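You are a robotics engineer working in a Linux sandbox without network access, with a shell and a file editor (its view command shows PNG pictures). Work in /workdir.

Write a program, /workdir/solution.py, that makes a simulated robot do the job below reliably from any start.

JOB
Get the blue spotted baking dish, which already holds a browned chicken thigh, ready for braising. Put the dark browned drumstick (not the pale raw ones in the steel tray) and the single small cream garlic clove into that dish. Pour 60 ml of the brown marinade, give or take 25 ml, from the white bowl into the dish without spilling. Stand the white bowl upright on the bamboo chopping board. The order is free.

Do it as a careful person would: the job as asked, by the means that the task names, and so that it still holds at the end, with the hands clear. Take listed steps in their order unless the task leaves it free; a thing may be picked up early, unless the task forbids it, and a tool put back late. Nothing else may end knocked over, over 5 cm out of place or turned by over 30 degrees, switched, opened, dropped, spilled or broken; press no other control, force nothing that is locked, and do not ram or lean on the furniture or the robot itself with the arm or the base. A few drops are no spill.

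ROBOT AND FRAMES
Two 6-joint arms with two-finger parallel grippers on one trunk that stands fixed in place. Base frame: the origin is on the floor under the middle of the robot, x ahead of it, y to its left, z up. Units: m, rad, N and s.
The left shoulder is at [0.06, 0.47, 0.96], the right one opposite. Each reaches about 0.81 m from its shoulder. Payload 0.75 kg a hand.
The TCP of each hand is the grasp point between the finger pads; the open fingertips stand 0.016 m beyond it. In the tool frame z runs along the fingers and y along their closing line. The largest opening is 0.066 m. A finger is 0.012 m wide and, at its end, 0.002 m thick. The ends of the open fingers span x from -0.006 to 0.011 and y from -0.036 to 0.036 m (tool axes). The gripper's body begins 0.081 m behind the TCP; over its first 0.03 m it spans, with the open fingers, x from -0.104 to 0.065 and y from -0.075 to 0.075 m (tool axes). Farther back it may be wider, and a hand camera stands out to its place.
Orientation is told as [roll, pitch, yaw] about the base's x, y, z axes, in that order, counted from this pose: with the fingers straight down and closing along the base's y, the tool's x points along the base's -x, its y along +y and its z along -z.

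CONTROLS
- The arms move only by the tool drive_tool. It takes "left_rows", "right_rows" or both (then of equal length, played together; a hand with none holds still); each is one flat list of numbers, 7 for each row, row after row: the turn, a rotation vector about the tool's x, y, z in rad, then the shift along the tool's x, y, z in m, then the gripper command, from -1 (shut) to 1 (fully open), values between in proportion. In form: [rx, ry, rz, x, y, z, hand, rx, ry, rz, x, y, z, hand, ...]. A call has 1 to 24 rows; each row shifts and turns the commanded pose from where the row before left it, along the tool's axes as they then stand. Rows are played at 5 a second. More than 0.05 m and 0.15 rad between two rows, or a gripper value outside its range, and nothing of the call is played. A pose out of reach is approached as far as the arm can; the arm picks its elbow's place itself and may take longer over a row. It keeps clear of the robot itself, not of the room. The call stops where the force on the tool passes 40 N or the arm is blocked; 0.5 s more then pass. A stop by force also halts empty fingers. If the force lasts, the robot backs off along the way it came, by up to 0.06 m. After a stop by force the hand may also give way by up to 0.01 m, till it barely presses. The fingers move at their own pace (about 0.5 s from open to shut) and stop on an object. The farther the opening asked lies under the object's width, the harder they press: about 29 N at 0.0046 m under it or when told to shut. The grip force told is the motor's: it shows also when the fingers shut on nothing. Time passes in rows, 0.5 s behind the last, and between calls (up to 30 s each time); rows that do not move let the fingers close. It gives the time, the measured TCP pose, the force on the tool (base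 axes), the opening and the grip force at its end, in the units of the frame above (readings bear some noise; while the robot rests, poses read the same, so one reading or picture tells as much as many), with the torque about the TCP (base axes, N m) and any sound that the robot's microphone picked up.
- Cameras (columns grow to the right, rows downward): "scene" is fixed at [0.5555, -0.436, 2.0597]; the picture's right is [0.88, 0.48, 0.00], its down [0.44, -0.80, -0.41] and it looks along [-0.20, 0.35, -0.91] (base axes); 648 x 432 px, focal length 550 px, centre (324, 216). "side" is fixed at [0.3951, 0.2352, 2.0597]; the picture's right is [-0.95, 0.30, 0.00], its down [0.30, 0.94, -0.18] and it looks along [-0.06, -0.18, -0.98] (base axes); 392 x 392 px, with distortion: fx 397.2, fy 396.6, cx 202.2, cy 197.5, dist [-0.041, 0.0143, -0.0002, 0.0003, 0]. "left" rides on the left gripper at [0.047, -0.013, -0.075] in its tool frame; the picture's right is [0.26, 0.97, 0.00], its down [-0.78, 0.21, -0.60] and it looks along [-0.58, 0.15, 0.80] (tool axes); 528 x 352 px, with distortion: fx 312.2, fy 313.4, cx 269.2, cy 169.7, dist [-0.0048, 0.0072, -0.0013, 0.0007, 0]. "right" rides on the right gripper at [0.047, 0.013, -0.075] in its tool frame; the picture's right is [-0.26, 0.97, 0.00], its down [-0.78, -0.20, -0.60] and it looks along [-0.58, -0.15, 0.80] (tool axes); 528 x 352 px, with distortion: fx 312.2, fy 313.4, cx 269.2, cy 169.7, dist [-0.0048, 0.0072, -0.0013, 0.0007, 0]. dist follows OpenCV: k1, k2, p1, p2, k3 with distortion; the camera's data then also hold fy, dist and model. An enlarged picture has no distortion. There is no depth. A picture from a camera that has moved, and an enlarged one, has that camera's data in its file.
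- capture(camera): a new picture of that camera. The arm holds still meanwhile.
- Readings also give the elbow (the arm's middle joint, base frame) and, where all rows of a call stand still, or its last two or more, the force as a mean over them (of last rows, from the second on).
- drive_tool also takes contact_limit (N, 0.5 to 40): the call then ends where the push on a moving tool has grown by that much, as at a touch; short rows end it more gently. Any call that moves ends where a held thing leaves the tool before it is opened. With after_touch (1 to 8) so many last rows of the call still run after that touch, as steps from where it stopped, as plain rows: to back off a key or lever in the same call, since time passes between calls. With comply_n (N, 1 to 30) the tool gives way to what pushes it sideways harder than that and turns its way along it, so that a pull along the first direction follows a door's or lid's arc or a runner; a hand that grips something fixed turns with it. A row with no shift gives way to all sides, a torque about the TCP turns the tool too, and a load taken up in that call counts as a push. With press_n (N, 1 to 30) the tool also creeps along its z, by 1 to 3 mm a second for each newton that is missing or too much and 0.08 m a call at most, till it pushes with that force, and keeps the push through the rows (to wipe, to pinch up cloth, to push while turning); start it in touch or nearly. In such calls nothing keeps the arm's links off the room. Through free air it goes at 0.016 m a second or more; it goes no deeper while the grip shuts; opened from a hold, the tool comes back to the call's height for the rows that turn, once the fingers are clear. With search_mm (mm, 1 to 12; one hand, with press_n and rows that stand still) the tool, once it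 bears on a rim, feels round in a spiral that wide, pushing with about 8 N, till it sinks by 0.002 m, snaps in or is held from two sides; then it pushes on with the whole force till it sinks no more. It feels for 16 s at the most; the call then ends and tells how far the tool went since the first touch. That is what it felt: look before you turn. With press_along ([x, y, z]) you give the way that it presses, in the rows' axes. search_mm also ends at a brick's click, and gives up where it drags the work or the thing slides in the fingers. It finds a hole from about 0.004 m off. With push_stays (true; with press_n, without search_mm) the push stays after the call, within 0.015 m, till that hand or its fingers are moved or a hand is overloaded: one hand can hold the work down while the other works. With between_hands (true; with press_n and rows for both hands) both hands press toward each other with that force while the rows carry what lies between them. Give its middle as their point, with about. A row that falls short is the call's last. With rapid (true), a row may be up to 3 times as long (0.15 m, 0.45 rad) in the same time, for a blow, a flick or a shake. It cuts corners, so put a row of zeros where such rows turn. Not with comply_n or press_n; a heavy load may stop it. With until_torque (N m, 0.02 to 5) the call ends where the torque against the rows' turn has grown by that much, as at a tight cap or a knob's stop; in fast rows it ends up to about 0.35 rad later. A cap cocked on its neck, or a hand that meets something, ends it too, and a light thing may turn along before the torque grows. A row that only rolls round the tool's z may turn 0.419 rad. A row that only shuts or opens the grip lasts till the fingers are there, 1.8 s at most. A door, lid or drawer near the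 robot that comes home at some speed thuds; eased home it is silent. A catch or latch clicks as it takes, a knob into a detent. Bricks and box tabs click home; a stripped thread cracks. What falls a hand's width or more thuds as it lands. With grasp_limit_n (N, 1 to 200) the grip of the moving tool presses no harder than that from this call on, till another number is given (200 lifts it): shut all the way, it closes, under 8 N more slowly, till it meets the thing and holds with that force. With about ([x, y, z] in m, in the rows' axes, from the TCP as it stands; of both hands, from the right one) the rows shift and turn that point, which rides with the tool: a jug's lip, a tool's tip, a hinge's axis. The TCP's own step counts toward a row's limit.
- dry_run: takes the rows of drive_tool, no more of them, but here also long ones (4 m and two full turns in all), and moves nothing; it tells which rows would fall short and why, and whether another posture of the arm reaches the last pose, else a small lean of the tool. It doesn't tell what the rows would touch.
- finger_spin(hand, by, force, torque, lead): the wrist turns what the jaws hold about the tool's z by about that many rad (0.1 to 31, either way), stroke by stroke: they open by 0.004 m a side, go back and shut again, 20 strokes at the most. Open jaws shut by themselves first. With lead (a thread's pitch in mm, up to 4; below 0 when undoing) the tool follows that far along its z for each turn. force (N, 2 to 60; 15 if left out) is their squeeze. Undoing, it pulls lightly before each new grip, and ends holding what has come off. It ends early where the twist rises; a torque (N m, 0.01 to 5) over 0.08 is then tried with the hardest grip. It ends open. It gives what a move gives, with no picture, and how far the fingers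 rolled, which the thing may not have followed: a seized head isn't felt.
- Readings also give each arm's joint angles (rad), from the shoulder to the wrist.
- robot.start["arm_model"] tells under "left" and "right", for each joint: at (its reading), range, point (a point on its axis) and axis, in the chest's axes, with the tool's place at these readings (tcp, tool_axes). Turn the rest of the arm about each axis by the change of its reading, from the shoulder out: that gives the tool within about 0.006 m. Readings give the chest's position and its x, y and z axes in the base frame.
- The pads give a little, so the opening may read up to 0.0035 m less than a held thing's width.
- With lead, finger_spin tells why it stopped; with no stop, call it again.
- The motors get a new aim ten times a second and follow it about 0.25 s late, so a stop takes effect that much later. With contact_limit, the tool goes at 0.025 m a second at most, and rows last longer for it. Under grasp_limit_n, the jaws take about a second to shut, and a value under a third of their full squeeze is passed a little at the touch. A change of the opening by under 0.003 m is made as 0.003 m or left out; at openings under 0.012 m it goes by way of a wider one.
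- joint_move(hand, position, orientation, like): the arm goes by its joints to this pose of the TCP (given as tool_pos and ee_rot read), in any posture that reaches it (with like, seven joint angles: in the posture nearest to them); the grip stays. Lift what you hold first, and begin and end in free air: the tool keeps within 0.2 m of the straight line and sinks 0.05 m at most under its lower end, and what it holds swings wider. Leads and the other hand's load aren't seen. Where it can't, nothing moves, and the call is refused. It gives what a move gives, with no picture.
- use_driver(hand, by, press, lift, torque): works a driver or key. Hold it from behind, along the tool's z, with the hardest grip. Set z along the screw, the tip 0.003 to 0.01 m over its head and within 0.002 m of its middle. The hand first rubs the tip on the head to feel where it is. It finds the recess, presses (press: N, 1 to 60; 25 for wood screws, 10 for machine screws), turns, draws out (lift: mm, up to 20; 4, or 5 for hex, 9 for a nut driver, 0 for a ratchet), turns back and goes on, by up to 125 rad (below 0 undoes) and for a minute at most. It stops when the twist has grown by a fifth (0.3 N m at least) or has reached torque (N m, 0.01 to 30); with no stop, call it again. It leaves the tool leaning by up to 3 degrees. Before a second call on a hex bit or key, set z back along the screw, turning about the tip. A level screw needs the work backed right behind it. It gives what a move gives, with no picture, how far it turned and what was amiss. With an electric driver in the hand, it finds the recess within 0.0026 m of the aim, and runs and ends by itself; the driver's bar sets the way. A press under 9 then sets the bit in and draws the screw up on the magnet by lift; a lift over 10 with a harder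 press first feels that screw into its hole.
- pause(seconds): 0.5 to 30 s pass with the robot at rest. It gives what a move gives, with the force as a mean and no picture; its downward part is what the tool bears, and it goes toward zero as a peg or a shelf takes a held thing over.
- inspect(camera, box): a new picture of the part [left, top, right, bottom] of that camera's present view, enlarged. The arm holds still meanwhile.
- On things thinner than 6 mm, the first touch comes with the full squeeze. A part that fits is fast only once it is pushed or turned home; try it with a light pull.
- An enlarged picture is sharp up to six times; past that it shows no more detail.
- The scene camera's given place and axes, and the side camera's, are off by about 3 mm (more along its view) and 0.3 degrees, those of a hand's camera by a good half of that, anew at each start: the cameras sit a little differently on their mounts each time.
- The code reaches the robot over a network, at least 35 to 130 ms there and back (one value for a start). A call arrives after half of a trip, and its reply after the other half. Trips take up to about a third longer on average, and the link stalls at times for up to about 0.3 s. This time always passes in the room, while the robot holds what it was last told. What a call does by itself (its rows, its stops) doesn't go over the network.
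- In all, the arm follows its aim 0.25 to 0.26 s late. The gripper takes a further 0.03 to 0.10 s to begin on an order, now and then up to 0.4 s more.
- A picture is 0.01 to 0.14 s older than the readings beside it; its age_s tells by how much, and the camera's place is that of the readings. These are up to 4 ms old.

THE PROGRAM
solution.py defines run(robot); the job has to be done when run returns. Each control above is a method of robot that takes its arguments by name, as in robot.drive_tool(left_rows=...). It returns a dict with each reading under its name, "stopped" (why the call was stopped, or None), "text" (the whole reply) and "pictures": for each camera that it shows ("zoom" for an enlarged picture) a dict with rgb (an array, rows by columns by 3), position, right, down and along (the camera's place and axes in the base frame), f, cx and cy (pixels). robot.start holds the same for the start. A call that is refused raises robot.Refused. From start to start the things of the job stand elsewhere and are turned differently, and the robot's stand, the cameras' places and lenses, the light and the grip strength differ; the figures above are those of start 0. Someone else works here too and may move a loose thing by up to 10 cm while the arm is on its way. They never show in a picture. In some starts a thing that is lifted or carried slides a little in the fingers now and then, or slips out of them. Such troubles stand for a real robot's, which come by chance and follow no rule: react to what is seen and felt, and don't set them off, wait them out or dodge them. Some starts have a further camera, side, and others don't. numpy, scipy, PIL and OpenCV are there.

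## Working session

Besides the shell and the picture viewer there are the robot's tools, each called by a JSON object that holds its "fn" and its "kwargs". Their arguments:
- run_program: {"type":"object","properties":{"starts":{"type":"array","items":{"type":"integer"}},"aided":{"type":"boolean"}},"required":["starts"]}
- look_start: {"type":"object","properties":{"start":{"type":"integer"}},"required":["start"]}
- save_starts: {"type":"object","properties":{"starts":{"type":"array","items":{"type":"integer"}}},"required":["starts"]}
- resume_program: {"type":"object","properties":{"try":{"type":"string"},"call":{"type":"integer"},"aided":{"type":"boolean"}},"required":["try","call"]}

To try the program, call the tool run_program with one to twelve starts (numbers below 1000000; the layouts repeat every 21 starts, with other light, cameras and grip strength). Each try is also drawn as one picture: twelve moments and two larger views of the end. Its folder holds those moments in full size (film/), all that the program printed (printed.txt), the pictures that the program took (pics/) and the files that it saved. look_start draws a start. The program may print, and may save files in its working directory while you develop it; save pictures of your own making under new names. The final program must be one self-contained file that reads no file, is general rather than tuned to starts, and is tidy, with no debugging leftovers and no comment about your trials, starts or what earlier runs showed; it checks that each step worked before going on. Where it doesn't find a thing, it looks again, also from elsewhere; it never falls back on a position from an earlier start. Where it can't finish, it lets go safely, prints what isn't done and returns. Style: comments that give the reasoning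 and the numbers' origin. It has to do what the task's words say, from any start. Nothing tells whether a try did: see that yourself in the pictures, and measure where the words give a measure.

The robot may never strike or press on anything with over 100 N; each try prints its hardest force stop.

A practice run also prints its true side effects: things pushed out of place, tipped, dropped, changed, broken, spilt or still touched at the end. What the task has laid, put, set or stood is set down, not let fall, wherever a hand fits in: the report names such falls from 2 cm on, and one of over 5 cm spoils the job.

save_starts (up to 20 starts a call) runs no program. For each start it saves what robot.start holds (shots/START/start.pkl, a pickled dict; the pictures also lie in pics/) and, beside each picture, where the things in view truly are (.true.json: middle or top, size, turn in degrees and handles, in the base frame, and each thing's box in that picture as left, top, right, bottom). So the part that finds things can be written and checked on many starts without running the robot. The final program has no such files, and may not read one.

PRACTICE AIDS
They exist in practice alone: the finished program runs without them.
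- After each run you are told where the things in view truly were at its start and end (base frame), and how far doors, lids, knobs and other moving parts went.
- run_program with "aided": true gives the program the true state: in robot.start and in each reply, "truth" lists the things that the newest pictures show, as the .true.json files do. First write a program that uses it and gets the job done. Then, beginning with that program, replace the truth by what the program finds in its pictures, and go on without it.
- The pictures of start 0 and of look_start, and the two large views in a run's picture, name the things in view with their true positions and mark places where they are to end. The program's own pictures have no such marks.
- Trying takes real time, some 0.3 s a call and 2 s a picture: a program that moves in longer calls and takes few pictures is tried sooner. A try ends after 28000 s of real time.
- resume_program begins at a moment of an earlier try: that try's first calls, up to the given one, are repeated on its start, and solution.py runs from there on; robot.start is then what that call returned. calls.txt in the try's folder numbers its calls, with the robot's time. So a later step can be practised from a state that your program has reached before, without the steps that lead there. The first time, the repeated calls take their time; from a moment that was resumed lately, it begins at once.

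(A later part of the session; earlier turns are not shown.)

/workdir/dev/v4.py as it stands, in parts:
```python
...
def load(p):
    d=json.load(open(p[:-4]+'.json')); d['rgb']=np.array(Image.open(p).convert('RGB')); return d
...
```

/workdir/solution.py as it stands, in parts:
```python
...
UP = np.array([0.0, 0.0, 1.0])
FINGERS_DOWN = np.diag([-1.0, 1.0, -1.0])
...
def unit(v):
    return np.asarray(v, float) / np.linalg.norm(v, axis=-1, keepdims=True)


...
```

View /workdir/dev/v.png

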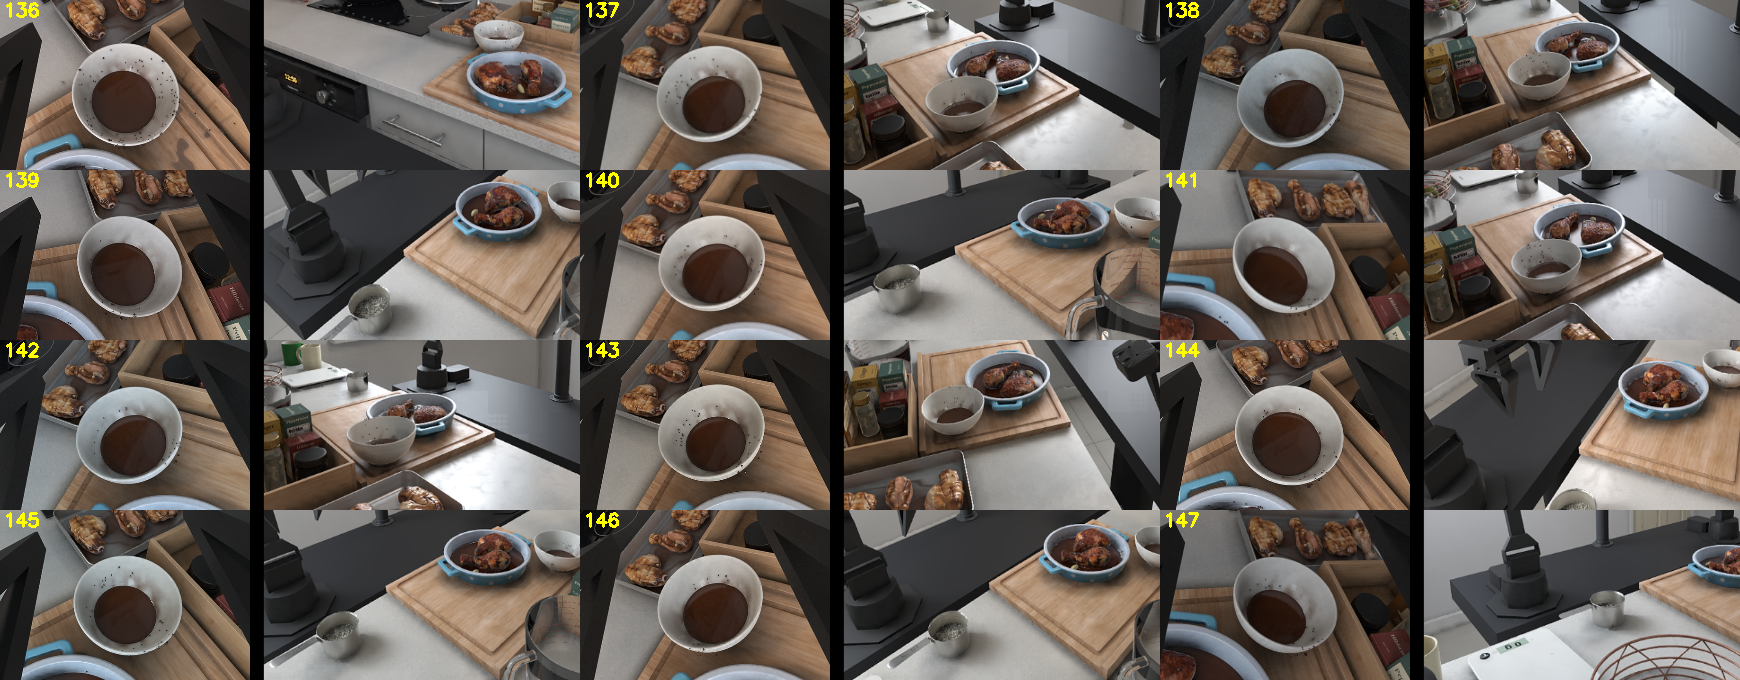

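```bash
cd /workdir/runs/030_start136; tail -50 calls.txt | tr '\n' ';'; ls pics | grep png | tail -24 | tr '\n' ' '; python3 - <<'E'
import cv2,glob,numpy as np
z=sorted(glob.glob('pics/*_zoom.png'))[-16:]
t=[]
for p in z:
    a=cv2.resize(cv2.imread(p),(420,280)); cv2.putText(a,p[5:8],(3,16),0,0.6,(0,255,255),2); t.append(a)
cv2.imwrite('/workdir/dev/v.png',np.vstack([np.hstack(t[i:i+4]) for i in range(0,16,4)]))
E
```

```text
113 136.7 s drive_tool;114 136.7 s inspect;115 137.8 s drive_tool;116 137.8 s inspect;117 138.9 s drive_tool;118 138.9 s inspect;119 140.0 s drive_tool;120 140.0 s inspect;121 141.3 s pause;122 141.3 s inspect;123 142.4 s drive_tool;124 142.4 s inspect;125 143.7 s pause;126 143.8 s inspect;127 145.0 s pause;128 145.1 s inspect;129 146.1 s drive_tool;130 146.2 s inspect;131 147.2 s drive_tool;132 147.3 s inspect;133 148.3 s drive_tool;134 150.4 s pause;135 150.4 s inspect;136 150.6 s inspect;137 152.8 s drive_tool;138 154.9 s pause;139 158.4 s drive_tool;140 161.0 s joint_move;141 161.1 s capture;142 161.2 s capture;143 161.3 s inspect;144 162.5 s drive_tool;145 162.6 s inspect;146 164.2 s drive_tool;147 164.3 s inspect;148 165.3 s drive_tool;149 165.4 s inspect;150 167.2 s drive_tool;151 167.3 s inspect;152 168.3 s drive_tool;153 168.4 s inspect;154 169.8 s drive_tool;155 172.4 s drive_tool;156 174.0 s drive_tool;157 175.9 s joint_move;158 177.7 s drive_tool;159 181.6 s joint_move;160 181.6 s inspect;161 182.6 s joint_move;162 185.2 s joint_move;132_zoom.png 134_zoom.png 136_zoom.png 138_zoom.png 140_zoom.png 142_zoom.png 144_zoom.png 147_zoom.png 149_zoom.png 151_zoom.png 153_zoom.png 155_zoom.png 157_zoom.png 161_zoom.png 162_zoom.png 168_right.png 169_right.png 170_zoom.png 172_zoom.png 174_zoom.png 176_zoom.png 179_zoom.png 181_zoom.png 189_zoom.png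 
```

View /workdir/dev/v.png

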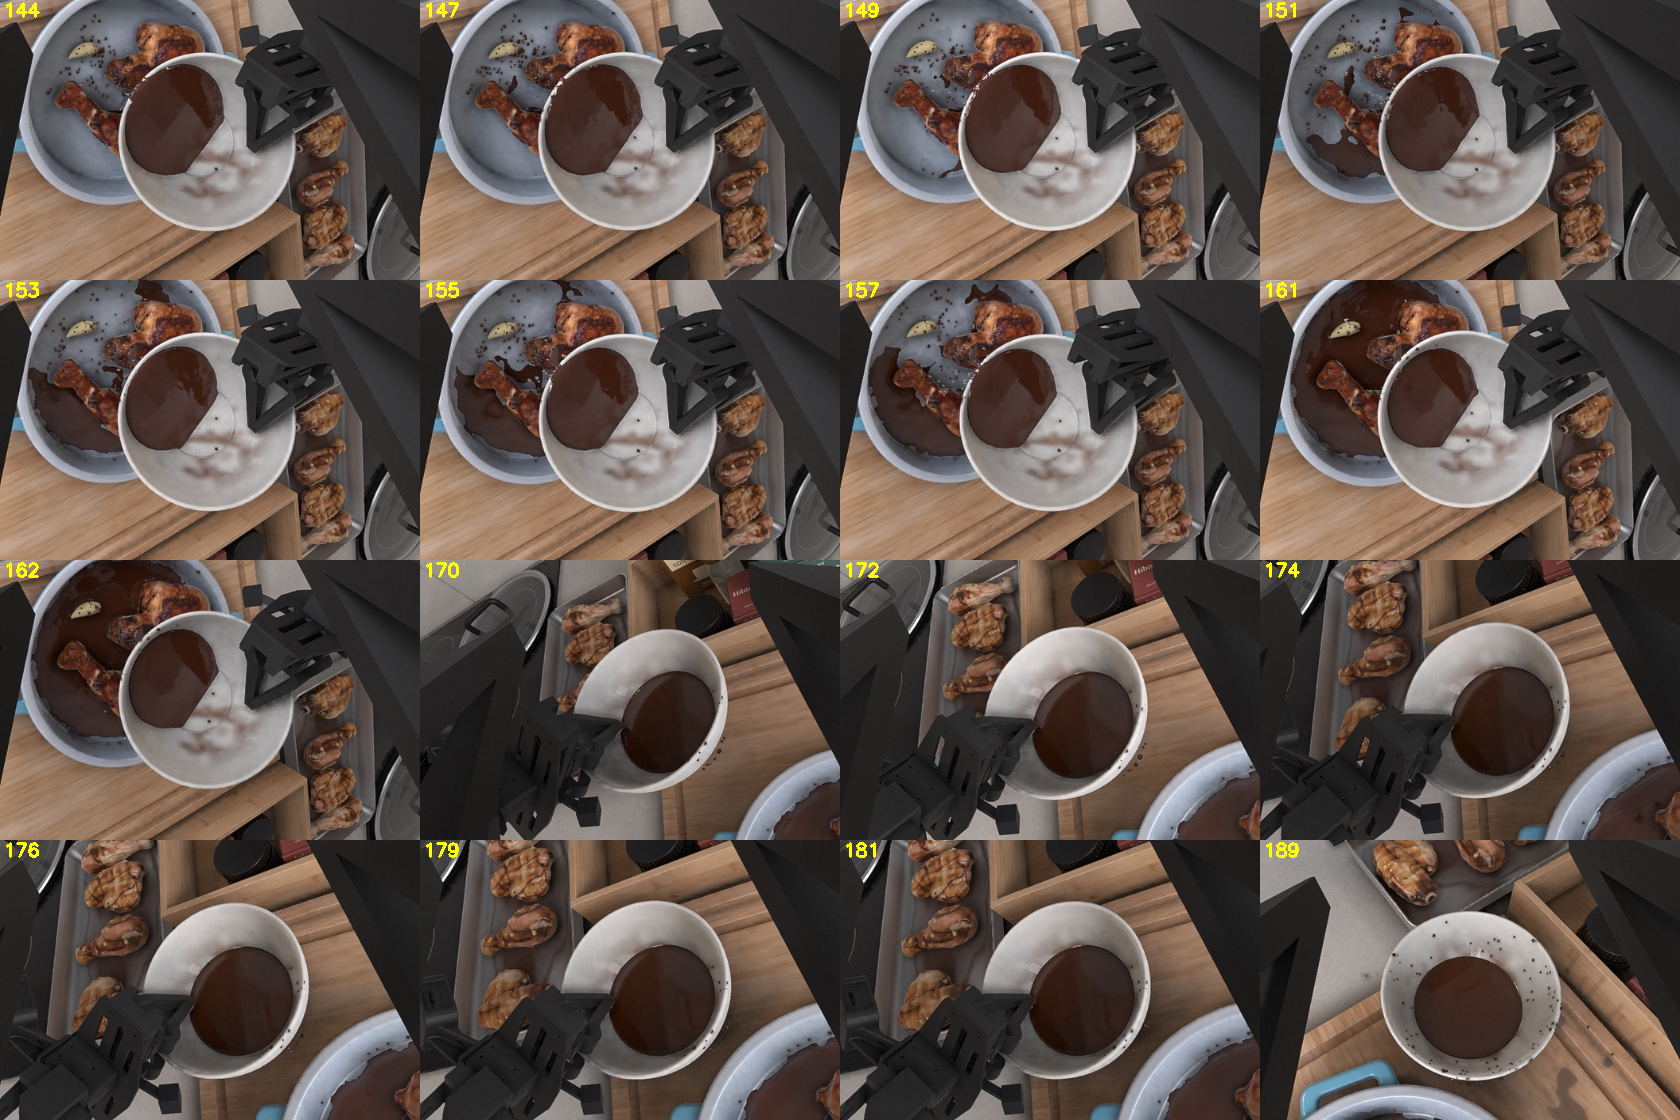

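```bash
cd /workdir/dev; cp ../solution.py final030.py; cat > parts/exp9.py <<'E'


def run(robot):
    pics = robot.start.get("pictures")
    print(robot.start["left_width"], robot.start["left_tool_pos"], robot.start["left_ee_rot"])
    def snap():
        robot.inspect(camera="right", box=[100, 50, 400, 340])
    snap()
    r = robot.drive_tool(left_rows=[0, 0, 0, 0, 0, 0, 2 * 0.04 / 0.066 - 1] * 3)
    print(r["left_width"], r["left_tool_pos"], r["left_ee_rot"])
    snap()
    R = Rotation.from_euler("xyz", r["left_ee_rot"]).as_matrix() @ FINGERS_DOWN
    d = R.T @ (0.075 * unit(UP - R[:, 2]))
    for k in range(3):
        r = robot.drive_tool(left_rows=list(np.r_[0, 0, 0, d / 9, 2 * 0.04 / 0.066 - 1]) * 3)
        snap()
E
cat final030.py parts/exp9.py > ../solution.py
```

```text
(no output)
```

{"fn": "resume_program", "kwargs": {"try": "030_start136", "call": 153}}

```text
start 136: the program ran to its end; ended at 171 s after 9 calls; force stops 0; side effects: none; picture: runs/031_start136/film.png
truly, at the start (base frame, m): browned chicken drumstick middle [0.53, -0.291, 0.94], turned -90.0 degrees; spotted baking dish middle [0.4, -0.1, 0.939], turned -105.0 degrees; garlic clove middle [0.37, -0.3, 0.924], turned -90.0 degrees; marinade bowl middle [0.419, 0.292, 0.934], turned 41.0 degrees; chopping board top [0.46, -0.13, 0.918], turned -90.0 degrees; browned chicken thigh middle [0.384, -0.06, 0.946], turned -90.0 degrees; bamboo chopping board middle [0.465, -0.131, 0.914], turned -92.0 degrees; oven temperature dial middle [0.243, 0.452, 0.806], turned to 0.0 degrees (shut 0.0, open 260.0); hob four zone key middle [0.579, 0.49, 0.906], slid to -0.0 (shut 0.0, open 0.002); hob three zone key middle [0.579, 0.53, 0.906], slid to -0.0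 (shut 0.0, open 0.002); hob two zone key middle [0.579, 0.57, 0.906], slid to -0.0 (shut 0.0, open 0.002); hob one zone key middle [0.579, 0.61, 0.906], slid to -0.0 (shut 0.0, open 0.002); rice cup middle [0.35, -0.56, 0.926], turned -90.0 degrees; hob plus key middle [0.579, 0.67, 0.906], slid to -0.0 (shut 0.0, open 0.002); hob minus key middle [0.579, 0.71, 0.906], slid to -0.0 (shut 0.0, open 0.002)
truly, at the end (base frame, m): browned chicken drumstick middle [0.42, -0.125, 0.947], turned -85.0 degrees; spotted baking dish middle [0.4, -0.1, 0.939], turned -105.0 degrees; garlic clove middle [0.338, -0.135, 0.931], turned -91.0 degrees; marinade bowl middle [0.56, 0.029, 0.952], turned 82.0 degrees; chopping board top [0.46, -0.13, 0.918], turned -90.0 degrees; marinated chicken thigh middle [0.609, 0.219, 0.919]; tin lid middle [0.712, -0.002, 0.966], turned -90.0 degrees; marinated chicken drumstick middle [0.701, 0.207, 0.92]; black tea tin middle [0.712, -0.002, 0.937], turned -90.0 degrees; browned chicken thigh middle [0.384, -0.06, 0.946], turned -90.0 degrees; top drawer middle [0.505, 0.127, 0.78], slid to 0.0 (shut 0.0, open 0.475); hibiscus tea box middle [0.705, -0.067, 0.942], turned -92.0 degrees; steel tray middle [0.735, 0.212, 0.917], turned -90.0 degrees; bamboo chopping board middle [0.465, -0.131, 0.914], turned -92.0 degrees; bamboo tea caddy middle [0.762, -0.037, 0.938], turned -92.0 degrees; peppermint tea box middle [0.701, -0.124, 0.964], turned -92.0 degrees
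truly, parts that move: oven temperature dial turns from 0 (shut) to 260 (open) degrees: 0 at the start, 0 to 0 on the way, 0 at the end; hob four zone key slides from 0 (shut) to 2 (open) mm: -0 at the start, -0 to -0 on the way, -0 at the end; hob three zone key slides from 0 (shut) to 2 (open) mm: -0 at the start, -0 to -0 on the way, -0 at the end; hob two zone key slides from 0 (shut) to 2 (open) mm: -0 at the start, -0 to -0 on the way, -0 at the end; hob one zone key slides from 0 (shut) to 2 (open) mm: -0 at the start, -0 to -0 on the way, -0 at the end; hob plus key slides from 0 (shut) to 2 (open) mm: -0 at the start, -0 to -0 on the way, -0 at the end; hob minus key slides from 0 (shut) to 2 (open) mm: -0 at the start, -0 to -0 on the way, -0 at the end; top drawer slides from 0 (shut) to 475 (open) mm: 0 at the start, 0 to 0 on the way, 0 at the end
0.0103 [0.5635, 0.087, 0.9485] [-0.691, -0.476, 0.648]
0.0401 [0.5622, 0.0864, 0.9479] [-0.689, -0.469, 0.649]
```

```bash
cd /workdir/runs; ls 030_start136/film 031_start136/pics; python3 - <<'E'
import cv2,glob,numpy as np
z=sorted(glob.glob('031_start136/pics/*_zoom.png'))[-5:]+['030_start136/pics/189_zoom.png']+sorted(glob.glob('030_start136/film/*.png'))[-3:]
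t=[]
for p in z:
    a=cv2.imread(p)
    if 'film' in p: H,W=a.shape[:2]; a=a[int(H*.3):,int(W*.35):]
    a=cv2.resize(a,(540,400)); cv2.putText(a,p[:4]+p.split('/')[-1],(3,16),0,0.6,(0,255,255),2); t.append(a)
cv2.imwrite('/workdir/dev/v.png',np.vstack([np.hstack(t[i:i+3]) for i in range(0,9,3)]))
E
```

```text
030_start136/film:
00_0s.png
01_20s.png
02_31s.png
03_50s.png
04_61s.png
05_78s.png
06_89s.png
07_107s.png
08_119s.png
09_141s.png
10_158s.png
11_185s.png

031_start136/pics:
179_zoom.json
179_zoom.png
180_zoom.json
180_zoom.png
183_zoom.json
183_zoom.png
185_zoom.json
185_zoom.png
187_zoom.json
187_zoom.png
189_zoom.json
189_zoom.png
```

View /workdir/dev/v.png

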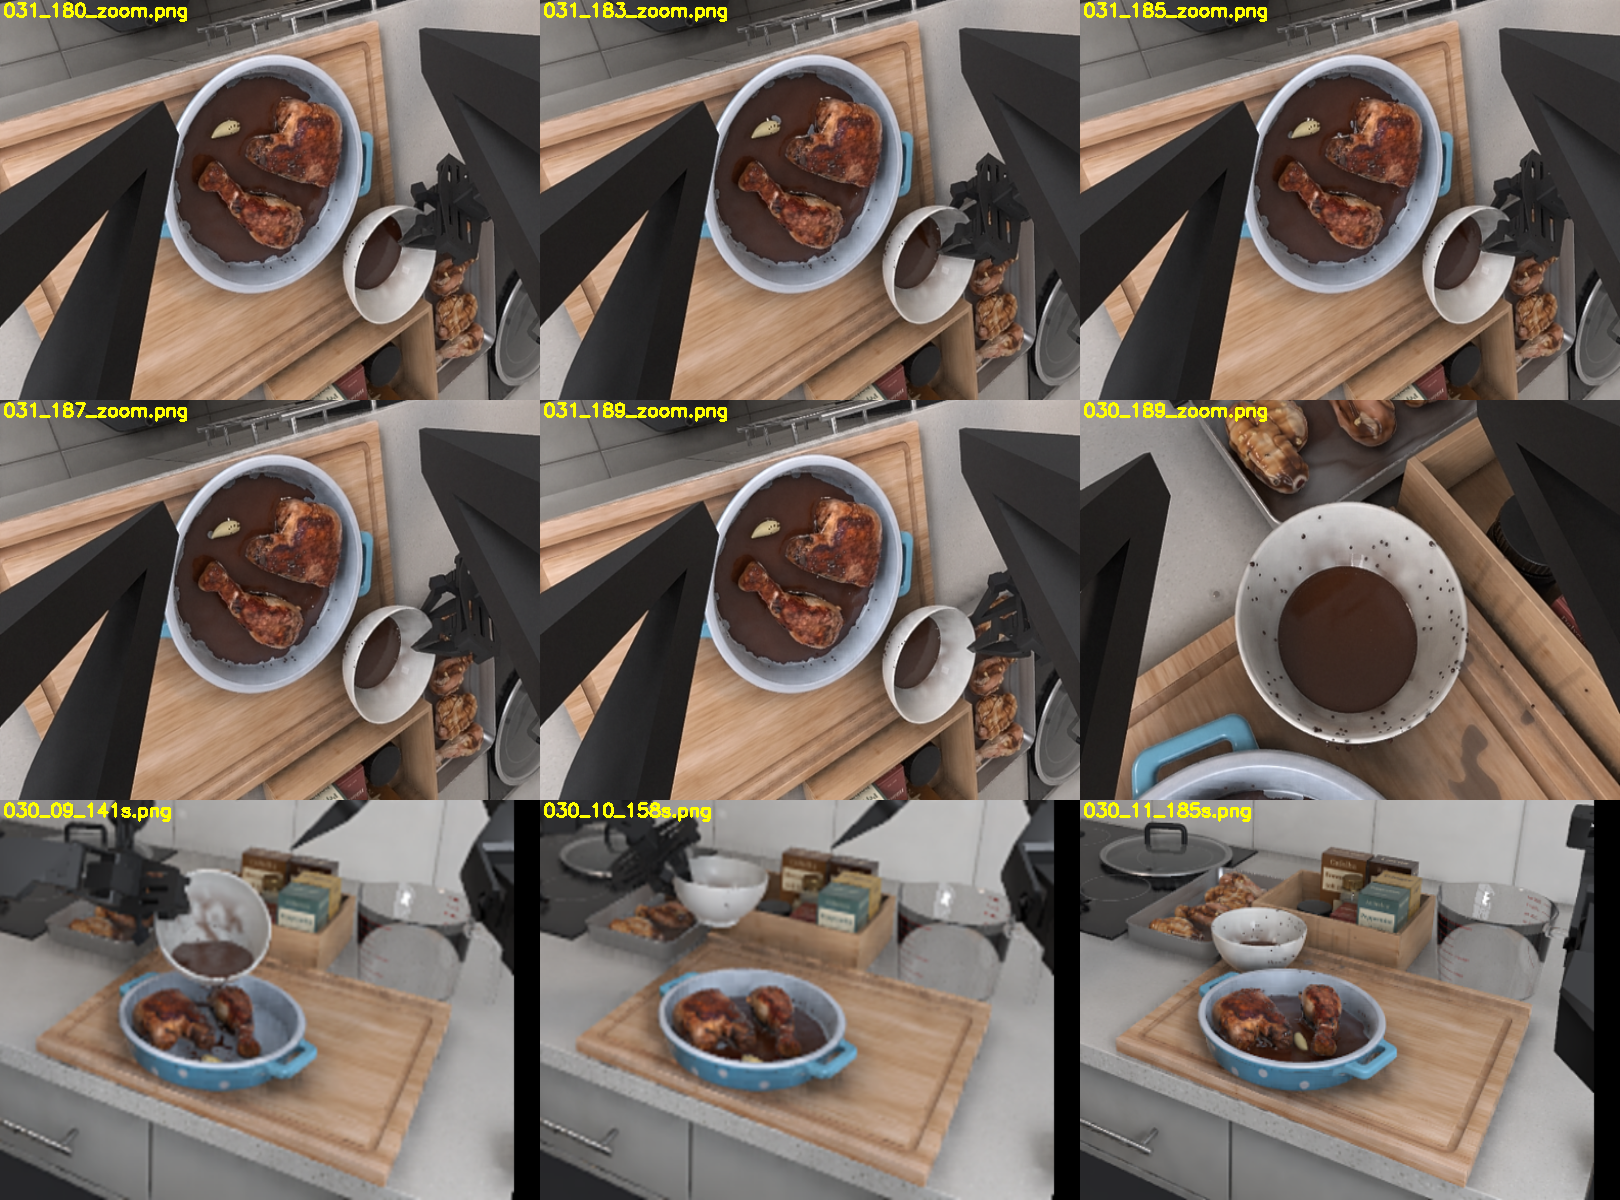

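```bash
cd /workdir/runs; diff <(head -153 030_start136/calls.txt) <(head -153 031_start136/calls.txt) | head -40; tail -12 031_start136/calls.txt; cat 030_start136/pics/1{62,70,81,89}_zoom.json 031_start136/pics/179_zoom.json; cd ../dev; cat > parts/exp9.py <<'E'


def run(robot):
    for k in ("left_width", "left_tool_pos", "left_ee_rot", "right_tool_pos", "right_ee_rot"):
        print(k, robot.start[k])
    robot.capture(camera="right")
    robot.inspect(camera="side", box=[60, 60, 260, 260])
E
cat final030.py parts/exp9.py > ../solution.py
```

```text
76,93c76,93
< 76 99.8 s joint_move
< 77 101.7 s joint_move
< 78 101.7 s inspect
< 79 103.7 s drive_tool
< 80 103.7 s inspect
< 81 107.0 s drive_tool
< 82 108.6 s drive_tool
< 83 108.7 s inspect
< 84 110.9 s drive_tool
< 85 111.0 s inspect
< 86 112.8 s drive_tool
< 87 112.9 s inspect
< 88 113.9 s drive_tool
< 89 114.0 s inspect
< 90 114.1 s inspect
< 91 116.3 s drive_tool
< 92 116.4 s inspect
< 93 118.9 s joint_move
---
> 76 99.7 s joint_move
> 77 101.5 s joint_move
> 78 101.6 s inspect
> 79 103.5 s drive_tool
> 80 103.6 s inspect
> 81 106.9 s drive_tool
> 82 108.5 s drive_tool
> 83 108.5 s inspect
> 84 110.7 s drive_tool
> 85 110.8 s inspect
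> 86 112.6 s drive_tool
> 87 112.7 s inspect
> 88 113.8 s drive_tool
> 89 113.9 s inspect
> 90 114.0 s inspect
> 91 116.2 s drive_tool
> 92 116.3 s inspect
> 93 118.8 s joint_move
95,101c95,101
< 95 124.1 s drive_tool
151 164.6 s inspect
152 165.9 s drive_tool
153 165.9 s inspect
154 166.0 s inspect
155 167.4 s drive_tool
156 167.5 s inspect
157 168.7 s drive_tool
158 168.8 s inspect
159 169.9 s drive_tool
160 170.0 s inspect
161 171.2 s drive_tool
162 171.3 s inspect
{"position": [0.2365, -0.2599, 1.3256], "right": [0.1637, 0.8463, 0.5071], "down": [0.9239, -0.3117, 0.222], "along": [0.346, 0.4321, -0.8328], "f": 522.5, "cx": 198.3, "cy": 104.4, "age_s": 0.127}{"position": [0.4229, -0.1147, 1.3009], "right": [-0.045, -0.8501, -0.5247], "down": [-0.8499, 0.3087, -0.4272], "along": [0.5251, 0.4268, -0.7363], "f": 456.0, "cx": 267.4, "cy": 146.3, "age_s": 0.114}{"position": [0.4228, -0.1137, 1.2998], "right": [-0.0434, -0.8513, -0.523], "down": [-0.8507, 0.3059, -0.4275], "along": [0.5238, 0.4264, -0.7374], "f": 556.5, "cx": 194.0, "cy": 93.5, "age_s": 0.107}{"position": [0.4681, -0.0636, 1.2833], "right": [0.8301, -0.557, 0.0255], "down": [-0.4694, -0.7228, -0.5071], "along": [0.301, 0.409, -0.8615], "f": 483.7, "cx": 231.1, "cy": 118.1, "age_s": 0.129}{"position": [0.2358, -0.2608, 1.3262], "right": [0.1606, 0.8447, 0.5105], "down": [0.9228, -0.312, 0.226], "along": [0.3502, 0.4348, -0.8296], "f": 556.5, "cx": 194.0, "cy": 93.5, "age_s": 0.123}
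```

{"fn": "resume_program", "kwargs": {"try": "030_start136", "call": 160}}

```text
start 136: the program ran to its end; ended at 178 s after 2 calls; force stops 0; side effects: none; picture: runs/032_start136/film.png
truly, at the start (base frame, m): browned chicken drumstick middle [0.53, -0.291, 0.94], turned -90.0 degrees; spotted baking dish middle [0.4, -0.1, 0.939], turned -105.0 degrees; garlic clove middle [0.37, -0.3, 0.924], turned -90.0 degrees; marinade bowl middle [0.419, 0.292, 0.934], turned 41.0 degrees; chopping board top [0.46, -0.13, 0.918], turned -90.0 degrees; browned chicken thigh middle [0.384, -0.06, 0.946], turned -90.0 degrees; bamboo chopping board middle [0.465, -0.131, 0.914], turned -92.0 degrees; oven temperature dial middle [0.243, 0.452, 0.806], turned to 0.0 degrees (shut 0.0, open 260.0); hob four zone key middle [0.579, 0.49, 0.906], slid to -0.0 (shut 0.0, open 0.002); hob three zone key middle [0.579, 0.53, 0.906], slid to -0.0 (shut 0.0, open 0.002); hob two zone key middle [0.579, 0.57, 0.906], slid to -0.0 (shut 0.0, open 0.002); hob one zone key middle [0.579, 0.61, 0.906], slid to -0.0 (shut 0.0, open 0.002); rice cup middle [0.35, -0.56, 0.926], turned -90.0 degrees; hob plus key middle [0.579, 0.67, 0.906], slid to -0.0 (shut 0.0, open 0.002); hob minus key middle [0.579, 0.71, 0.906], slid to -0.0 (shut 0.0, open 0.002)
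truly, at the end (base frame, m): browned chicken drumstick middle [0.42, -0.125, 0.947], turned -85.0 degrees; spotted baking dish middle [0.4, -0.1, 0.939], turned -105.0 degrees; garlic clove middle [0.338, -0.135, 0.931], turned -91.0 degrees; marinade bowl middle [0.557, 0.028, 0.952], turned 86.0 degrees; browned chicken thigh middle [0.384, -0.06, 0.946], turned -90.0 degrees; bamboo chopping board middle [0.465, -0.131, 0.914], turned -92.0 degrees; tin lid middle [0.712, -0.002, 0.966], turned -90.0 degrees; peppermint tea box middle [0.701, -0.124, 0.964], turned -92.0 degrees; hibiscus tea box middle [0.705, -0.067, 0.942], turned -92.0 degrees; black tea tin middle [0.712, -0.002, 0.937], turned -90.0 degrees; oven temperature dial middle [0.243, 0.452, 0.806], turned to 0.0 degrees (shut 0.0, open 260.0); herb jar middle [0.772, -0.046, 0.957], turned -90.0 degrees; ginger tea box middle [0.765, -0.125, 0.964], turned -92.0 degrees; hob four zone key middle [0.579, 0.49, 0.906], slid to -0.0 (shut 0.0, open 0.002); bamboo tea caddy middle [0.762, -0.037, 0.938], turned -92.0 degrees; hob three zone key middle [0.579, 0.53, 0.906], slid to -0.0 (shut 0.0, open 0.002)
truly, parts that move: oven temperature dial turns from 0 (shut) to 260 (open) degrees: 0 at the start, 0 to 0 on the way, 0 at the end; hob four zone key slides from 0 (shut) to 2 (open) mm: -0 at the start, -0 to -0 on the way, -0 at the end; hob three zone key slides from 0 (shut) to 2 (open) mm: -0 at the start, -0 to -0 on the way, -0 at the end; hob two zone key slides from 0 (shut) to 2 (open) mm: -0 at the start, -0 to -0 on the way, -0 at the end; hob one zone key slides from 0 (shut) to 2 (open) mm: -0 at the start, -0 to -0 on the way, -0 at the end; hob plus key slides from 0 (shut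) to 2 (open) mm: -0 at the start, -0 to -0 on the way, -0 at the end; hob minus key slides from 0 (shut) to 2 (open) mm: -0 at the start, -0 to -0 on the way, -0 at the end; top drawer slides from 0 (shut) to 475 (open) mm: 0 at the start, 0 to 0 on the way, 0 at the end
left_width 0.0661
left_tool_pos [0.2949, 0.4716, 1.1638]
left_ee_rot [0.016, -0.005, -0.035]
right_tool_pos [0.4981, -0.0255, 1.2081]
right_ee_rot [0.592, 1.084, -1.525]
```

```bash
cd /workdir/runs; ls 032_start136/pics; tail -28 032_start136/calls.txt | tr '\n' ';'; echo; sed -n 134,162p 030_start136/calls.txt | tr '\n' ';'; python3 - <<'E'
import cv2,glob,numpy as np
z=sorted(glob.glob('032_start136/pics/*.png'))[-3:]
t=[]
for p in z:
    a=cv2.imread(p)
    a=cv2.resize(a,(540,400)); cv2.putText(a,p[:4]+p.split('/')[-1],(3,16),0,0.6,(0,255,255),2); t.append(a)
b=cv2.resize(cv2.imread('030_start136/film.png')[600:],(1620,506))
cv2.imwrite('/workdir/dev/v.png',np.vstack([np.hstack(t),b]))
E
```

```text
189_zoom.json
189_zoom.png
190_right.json
190_right.png
191_zoom.json
191_zoom.png
135 150.4 s inspect;136 150.6 s inspect;137 152.8 s drive_tool;138 154.9 s pause;139 158.4 s drive_tool;140 161.0 s joint_move;141 161.1 s capture;142 161.2 s capture;143 161.3 s inspect;144 162.5 s drive_tool;145 162.6 s inspect;146 164.2 s drive_tool;147 164.3 s inspect;148 165.3 s drive_tool;149 165.4 s inspect;150 167.2 s drive_tool;151 167.3 s inspect;152 168.3 s drive_tool;153 165.9 s inspect;154 167.4 s drive_tool;155 169.9 s drive_tool;156 171.5 s drive_tool;157 173.4 s joint_move;158 174.8 s drive_tool;159 177.1 s joint_move;160 177.1 s inspect;161 177.4 s capture;162 177.5 s inspect;
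134 150.4 s pause;135 150.4 s inspect;136 150.6 s inspect;137 152.8 s drive_tool;138 154.9 s pause;139 158.4 s drive_tool;140 161.0 s joint_move;141 161.1 s capture;142 161.2 s capture;143 161.3 s inspect;144 162.5 s drive_tool;145 162.6 s inspect;146 164.2 s drive_tool;147 164.3 s inspect;148 165.3 s drive_tool;149 165.4 s inspect;150 167.2 s drive_tool;151 167.3 s inspect;152 168.3 s drive_tool;153 168.4 s inspect;154 169.8 s drive_tool;155 172.4 s drive_tool;156 174.0 s drive_tool;157 175.9 s joint_move;158 177.7 s drive_tool;159 181.6 s joint_move;160 181.6 s inspect;161 182.6 s joint_move;162 185.2 s joint_move;
```

View /workdir/dev/v.png

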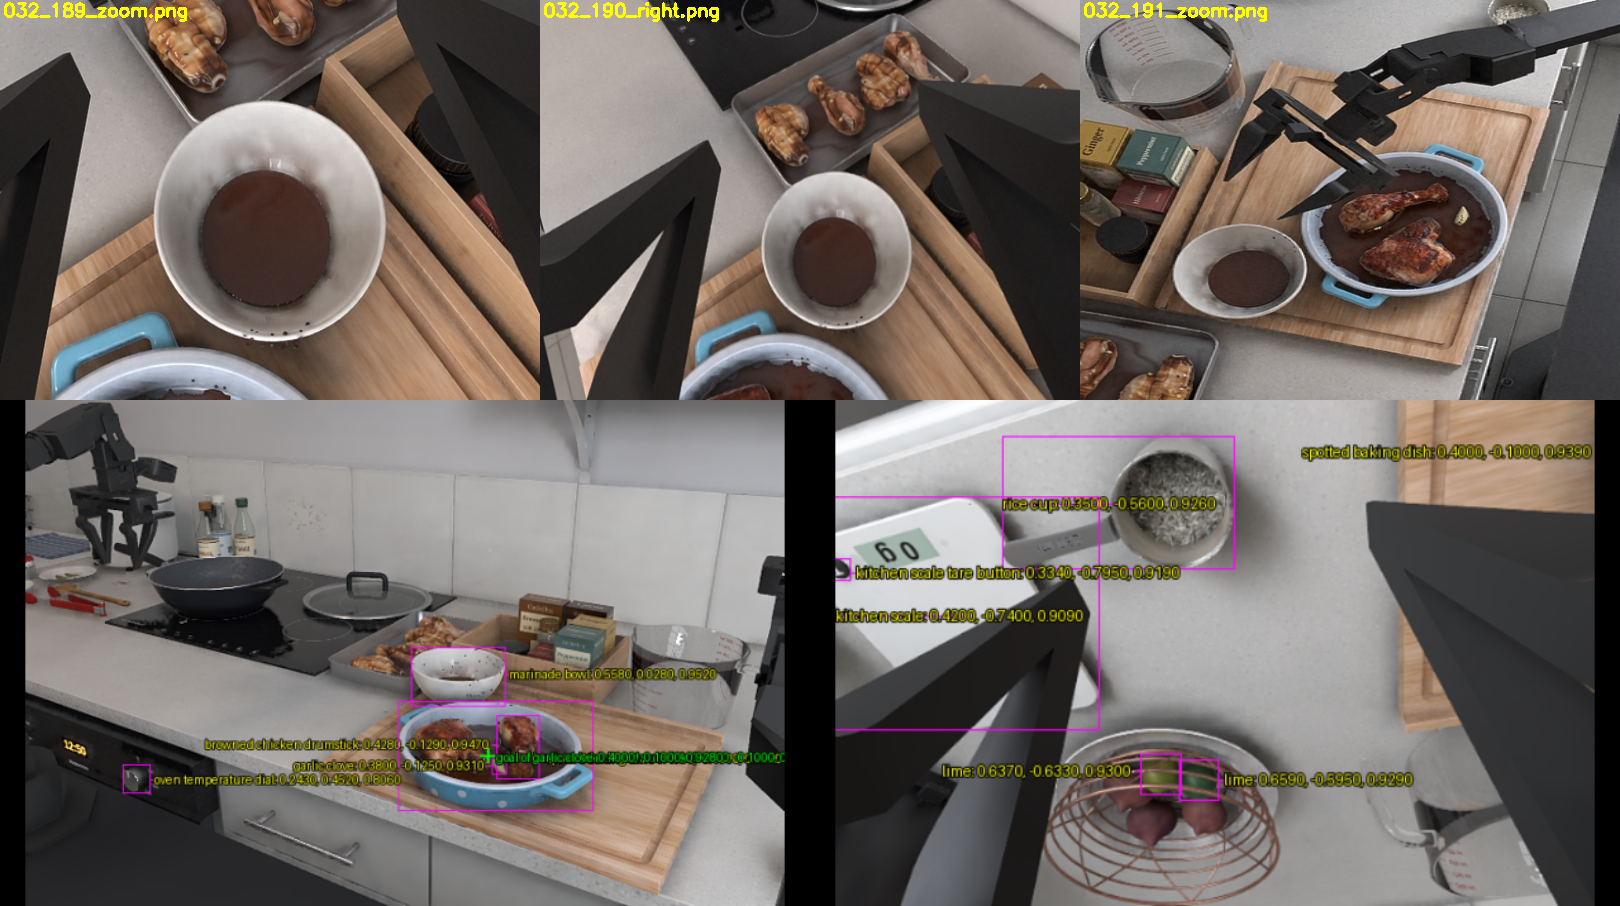

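```bash
cd /workdir/dev; cat parts/dev_tail.py; cat replay.py | head -40; ls ../runs | awk -F_ '{print $1}' | uniq -c | tr '\n' ' '
```

```text
# ======== development only
import sys as _sys, pickle as _pickle, time as _time, traceback as _tb
np.set_printoptions(precision=4, suppress=True, linewidth=200)
_run = run
class _Spy:
    def __init__(s, robot):
        s._r = robot; s.start = robot.start; s.Refused = robot.Refused; s.log = []; s.t = 0; s.old = []
        if globals().get('RESUME'):
            s.start, rec = _pickle.load(open(f'/workdir/runs/{RESUME[0]}/rec.pkl', 'rb')); s.old = rec[:RESUME[1]]
    def __getattr__(s, name):
        f = getattr(s._r, name)
        def call(**k):
            if len(s.log) < len(s.old):
                n, _, r = s.old[len(s.log)]; assert n == name, (len(s.log), n, name); s.log.append((name, k, r))
                if isinstance(r, str): raise s.Refused(r)
                return r
            try: r = f(**k)
            except s._r.Refused as e:
                s.log.append((name, k, str(e))); print('   REFUSED', name, e); raise
            s.log.append((name, k, r)); s.t = r.get('time', s.t)
            if r.get('stopped'): print('   STOPPED', len(s.log), r['stopped'], r.get('left_contact_force'), r.get('right_contact_force'))
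            elif 'sound' in r.get('text', '') or 'heard' in r.get('text', ''): print('   SOUND', len(s.log), [l for l in r['text'].split('\n') if 'sound' in l or 'heard' in l])
            return r
        return call
_note = Kitchen.note
def _note2(self, picture, vessel, rim):
    _note(self, picture, vessel, rim); p, _, c, n, _ = self.sightings[-1]
    print(f'   #{len(getattr(self.robot,"log",[]))} sight {picture.arm.side} {vessel.name} q{rim.quality:.2f} raw', rim.centre, np.degrees(rim.normal[:2]).round(1), 'fit', apply(p.pose, c), np.degrees(p.pose[:2, :3] @ n).round(1), 'off', np.degrees(picture.arm.offsets).round(1))
Kitchen.note = _note2
def run(robot):
    out = _sys.stdout; _sys.stdout = open('log.txt', 'w', buffering=1); spy = _Spy(robot); t0 = _time.process_time()
    try: _run(spy)
    except BaseException: _tb.print_exc(file=_sys.stdout); print('CRASH', file=out)
    finally:
        print('calls', len(spy.log), 'time', spy.t, 'cpu', _time.process_time() - t0)
        _pickle.dump((dict(spy.start), [(n, k, r if isinstance(r, str) else dict(r)) for n, k, r in spy.log]), open('rec.pkl', 'wb')); _sys.stdout = out
import sys,pickle,json,glob,os
import numpy as np
np.set_printoptions(precision=4,suppress=True,linewidth=200)
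class Refused(Exception): pass
class End(BaseException): pass
class Replay:
    Refused=Refused
    def __init__(s,run):
        s.start,s.rec=pickle.load(open(f'/workdir/runs/{run}/rec.pkl','rb')); s.i=0; s.log=[]
    def __getattr__(s,name):
        def call(**k):
            if s.i>=len(s.rec) or s.rec[s.i][0]!=name: raise End(f'diverged at {s.i}')
            r=s.rec[s.i][2]; s.i+=1; s.log.append(s.rec[s.i-1])
            if isinstance(r,str): raise Refused(r)
            return r
        return call
def module(path='/workdir/dev/clean.py'):
    import types; m=types.ModuleType('m'); exec(compile(open(path).read(),path,'exec'),m.__dict__); return m
def pictures(m,run):
    """kitchen + all hand pictures of a run, by call number"""
    r=Replay(run); k=m.Kitchen(r); P={}
    for i,(n,kw,rep) in enumerate(r.rec):
        if n in('capture','inspect') and not isinstance(rep,str):
            cam=kw['camera']; d=rep['pictures']['zoom' if n=='inspect' else cam]
            P[i+1]=m.Picture(d,getattr(k,cam,None) if cam in('left','right') else None)
    return k,P
      1 003       1 004       2 005       1 006       2 007       1 008       2 009       2 010       3 011       2 012       2 013       2 014       2 015       2 016       6 017       8 018       1 019       1 020       6 021       1 022       4 023      10 024       1 025       4 026       4 027       2 028      12 029      12 030       1 031       1 032 
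```

```bash
cd /workdir/dev; cat > j1.py <<'E'
import glob,pickle,numpy as np
np.set_printoptions(precision=2,suppress=True,linewidth=200)
rows=[]
for d in sorted(glob.glob('/workdir/runs/02[1-9]_start*')):
    try: st,rec=pickle.load(open(d+'/rec.pkl','rb'))
    except Exception: continue
    last=st
    for i,(n,k,r) in enumerate(rec):
        if isinstance(r,str):
            if n=='joint_move':
                h=k['hand']; print('REF',d[-12:],i,h,np.array(last[h+'_joint angles']),'->',np.array(k['like']))
            continue
        if n=='joint_move':
            h=k['hand']; a=np.array(last[h+'_joint angles']); b=np.array(r[h+'_joint angles'])
            rows.append((d[-12:],i,h,np.abs(a-b).max(),r['time']-last['time'],np.abs(b-k['like']).max(),a,b,r['text'][:150]))
        if 'left_joint angles' in r: last=r
pickle.dump(rows,open('/tmp/j.pkl','wb'))
x=np.array([r[3:6] for r in rows]); print(len(x),'max like diff',x[:,2].max())
for lo in np.arange(0,5,0.25):
    s=(x[:,0]>=lo)&(x[:,0]<lo+.25)
    if s.any(): print(lo,s.sum(),np.percentile(x[s,1],[0,25,50,75,95,100]))
print(rows[5][-1])
E
python3 j1.py | tail -70
```

```text
REF 021_start100 273 right [ 0.58 -0.01  0.    1.15  0.65  1.78  0.59] -> [0.71 0.24 0.   1.05 0.56 0.52 2.23]
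REF 021_start108 75 right [-0.   -0.34  0.    1.57  0.03  1.94 -0.01] -> [0.97 0.36 0.   1.17 1.72 0.45 0.96]
REF 021_start108 77 right [0.49 0.02 0.   1.37 0.87 1.2  0.48] -> [0.97 0.36 0.   1.17 1.72 0.45 0.96]
REF 021_start108 78 right [0.49 0.02 0.   1.37 0.87 1.2  0.48] -> [0.82 0.46 0.   1.03 1.75 0.52 1.39]
REF 021_start114 77 right [-0.02 -0.35  0.    1.58  0.02  1.91  0.01] -> [1.04 0.39 0.   1.13 1.72 0.38 1.01]
REF 021_start114 79 right [0.51 0.03 0.   1.36 0.86 1.15 0.51] -> [1.04 0.39 0.   1.13 1.72 0.38 1.01]
REF 023_start100 150 right [ 0.57 -0.01  0.    1.16  0.65  1.77  0.59] -> [0.71 0.24 0.   1.06 0.56 0.52 2.23]
REF 023_start104 79 right [ 0.02 -0.34  0.    1.58 -0.06  1.89 -0.07] -> [ 1.33  0.36  0.    1.07 -1.    0.39 -2.21]
REF 023_start104 81 right [ 0.67  0.02  0.    1.32 -0.52  1.15 -1.13] -> [ 1.33  0.36  0.    1.07 -1.    0.39 -2.21]
REF 024_start105 77 right [-0.   -0.35  0.    1.58 -0.02  1.94 -0.04] -> [1.01 0.31 0.   1.06 1.16 0.67 1.36]
REF 024_start115 75 right [ 0.   -0.35  0.    1.57 -0.    1.94 -0.06] -> [1.05 0.38 0.   1.02 0.91 0.43 1.83]
REF 024_start115 77 right [0.53 0.02 0.   1.3  0.45 1.19 0.89] -> [1.05 0.38 0.   1.02 0.91 0.43 1.83]
REF 024_start116 77 right [-0.01 -0.35  0.    1.58  0.    1.94  0.01] -> [1.02 0.32 0.   1.06 1.18 0.66 1.4 ]
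REF 024_start116 150 right [0.55 0.01 0.   1.13 0.67 1.83 0.6 ] -> [0.7  0.26 0.   1.03 0.57 0.57 2.27]
REF 024_start117 77 right [ 0.   -0.35  0.    1.57  0.01  1.89 -0.05] -> [0.98 0.38 0.   1.09 1.46 0.61 0.97]
REF 024_start117 79 right [0.49 0.02 0.   1.33 0.73 1.26 0.46] -> [0.98 0.38 0.   1.09 1.46 0.61 0.97]
REF 024_start117 149 right [0.48 0.02 0.   1.14 0.76 1.83 0.47] -> [0.7  0.23 0.   1.06 0.59 0.51 2.19]
REF 024_start120 77 right [-0.   -0.35  0.    1.58  0.    1.9  -0.03] -> [1.02 0.22 0.   1.18 1.37 0.62 1.14]
REF 024_start121 152 right [0.49 0.01 0.   1.14 0.73 1.84 0.52] -> [0.7  0.23 0.   1.06 0.57 0.52 2.24]
REF 026_start120 83 left [0.58 0.13 0.   1.05 0.73 1.85 0.67] -> [0.81 0.26 0.   1.07 0.96 0.6  1.82]
REF 026_start120 104 right [-0.01 -0.35  0.    1.58  0.01  1.9  -0.04] -> [1.02 0.21 0.   1.19 1.38 0.61 1.13]
REF 027_start117 112 right [ 0.   -0.34  0.    1.57  0.01  1.89 -0.04] -> [0.98 0.39 0.   1.08 1.46 0.61 0.98]
REF 027_start117 114 right [0.49 0.03 0.   1.33 0.73 1.26 0.46] -> [0.98 0.39 0.   1.08 1.46 0.61 0.98]
REF 027_start117 146 right [-0.   -0.34  0.    1.57  0.02  1.89 -0.05] -> [0.98 0.39 0.   1.08 1.46 0.61 0.97]
REF 027_start117 148 right [0.49 0.03 0.   1.32 0.73 1.26 0.46] -> [0.98 0.39 0.   1.08 1.46 0.61 0.97]
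REF 027_start117 149 right [0.49 0.03 0.   1.32 0.73 1.26 0.46] -> [0.89 0.42 0.   1.08 1.77 0.43 1.34]
REF 027_start117 181 right [-0.01 -0.35  0.    1.58  0.02  1.88 -0.06] -> [0.98 0.4  0.   1.07 1.46 0.6  0.98]
REF 027_start117 183 right [0.48 0.03 0.   1.33 0.73 1.25 0.46] -> [0.98 0.4  0.   1.07 1.46 0.6  0.98]
REF 027_start117 184 right [0.48 0.03 0.   1.33 0.73 1.25 0.46] -> [0.89 0.43 0.   1.07 1.76 0.42 1.36]
REF 027_start120 120 right [-0.   -0.35  0.    1.58  0.    1.9  -0.03] -> [1.02 0.22 0.   1.18 1.37 0.62 1.14]
REF 027_start120 150 right [-0.   -0.35  0.    1.58  0.    1.89 -0.03] -> [1.02 0.22 0.   1.17 1.37 0.61 1.14]
REF 027_start120 183 right [-0.01 -0.35  0.    1.58  0.01  1.89 -0.02] -> [1.03 0.23 0.   1.17 1.37 0.61 1.14]
REF 029_start125 77 right [ 0.01 -0.35  0.    1.59 -0.06  1.89 -0.07] -> [ 1.33  0.35  0.    1.08 -0.99  0.39 -2.21]
REF 029_start125 79 right [ 0.67  0.    0.    1.34 -0.52  1.14 -1.14] -> [ 1.33  0.35  0.    1.08 -0.99  0.39 -2.21]
REF 029_start126 77 right [-0.   -0.34  0.    1.58 -0.02  1.93 -0.04] -> [1.02 0.32 0.   1.05 1.16 0.66 1.35]
REF 029_start129 77 right [-0.01 -0.36  0.    1.58  0.03  1.95 -0.02] -> [0.97 0.35 0.   1.16 1.7  0.46 0.97]
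REF 029_start129 79 right [0.48 0.   0.   1.37 0.86 1.22 0.47] -> [0.97 0.35 0.   1.16 1.7  0.46 0.97]
REF 029_start132 76 right [-0.01 -0.35  0.    1.58  0.04  1.91  0.04] -> [0.99 0.36 0.   1.05 0.99 0.44 1.84]
REF 029_start132 78 right [0.49 0.01 0.   1.32 0.51 1.18 0.93] -> [0.99 0.36 0.   1.05 0.99 0.44 1.84]
REF 029_start132 148 right [ 0.58 -0.12  0.    1.17  0.66  1.9   0.8 ] -> [0.53 0.14 0.   1.11 1.   1.05 1.55]
REF 029_start133 78 right [ 0.03 -0.34  0.    1.58 -0.09  1.91 -0.05] -> [1.08 0.32 0.   1.1  1.06 0.38 1.55]
REF 029_start133 80 right [ 0.55 -0.01  0.    1.35  0.48  1.14  0.74] -> [1.08 0.32 0.   1.1  1.06 0.38 1.55]
REF 029_start135 77 right [-0.03 -0.35  0.    1.57  0.03  1.91  0.02] -> [1.03 0.39 0.   1.12 1.72 0.38 1.02]
REF 029_start135 79 right [0.5  0.03 0.   1.35 0.87 1.15 0.52] -> [1.03 0.39 0.   1.12 1.72 0.38 1.02]
1432 max like diff 4.517423119307131
0.0 129 [0.8  0.9  1.   1.1  2.34 2.9 ]
0.25 96 [1.1  1.3  1.6  1.7  1.97 3.1 ]
0.5 131 [1.1 1.5 1.6 1.7 2.1 3. ]
0.75 145 [1.4 1.7 1.8 2.  2.3 3.3]
1.0 112 [1.6 1.9 2.  2.3 2.5 3.5]
1.25 130 [1.8  2.   2.1  2.3  2.55 4.3 ]
1.5 77 [1.8 2.  2.1 2.3 2.6 3.5]
1.75 147 [2.  2.2 2.4 2.5 2.7 3.2]
2.0 101 [2.2 2.4 2.5 2.6 2.8 3.3]
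2.25 100 [2.4 2.6 2.7 2.8 3.  4.2]
2.5 36 [2.6 2.7 2.7 2.9 3.  3.4]
2.75 52 [2.8 2.9 3.  3.2 3.4 4.1]
3.0 44 [3.  3.1 3.3 3.5 3.6 3.8]
3.25 27 [3.2  3.4  3.6  3.7  3.97 4.  ]
3.5 29 [3.4  3.5  3.6  3.7  3.96 4.  ]
3.75 19 [3.6 3.8 3.9 4.  4.1 4.1]
4.0 14 [3.9  4.   4.05 4.18 4.44 4.5 ]
4.25 25 [4.   4.   4.   4.1  4.66 4.7 ]
4.5 9 [4.3  4.3  4.4  4.5  4.56 4.6 ]
time: 13.9
left_tool_pos: [0.3067, 0.1106, 1.2145]
left_ee_rot: [-0.827, 0.391, -0.087]
left_contact_force: [-4.3, 3.7, -1.5]
left_torque: [0.29, 0.02
```

```bash
cd /workdir/runs; python3 - <<'E'
import cv2,glob,numpy as np
t=[]
for d in sorted(glob.glob('01[78]_*')+glob.glob('02[1-8]_*')):
    z=sorted(glob.glob(d+'/pics/*_zoom.png'))
    if len(z)<2: continue
    a=np.hstack([cv2.resize(cv2.imread(p),(165,125)) for p in z[-2:]]); cv2.putText(a,d,(3,12),0,0.45,(0,255,255),1); t.append(a)
while len(t)%5: t.append(0*t[0])
cv2.imwrite('/workdir/dev/v.png',np.vstack([np.hstack(t[i:i+5]) for i in range(0,len(t),5)]))
E
```

```text
(no output)
```

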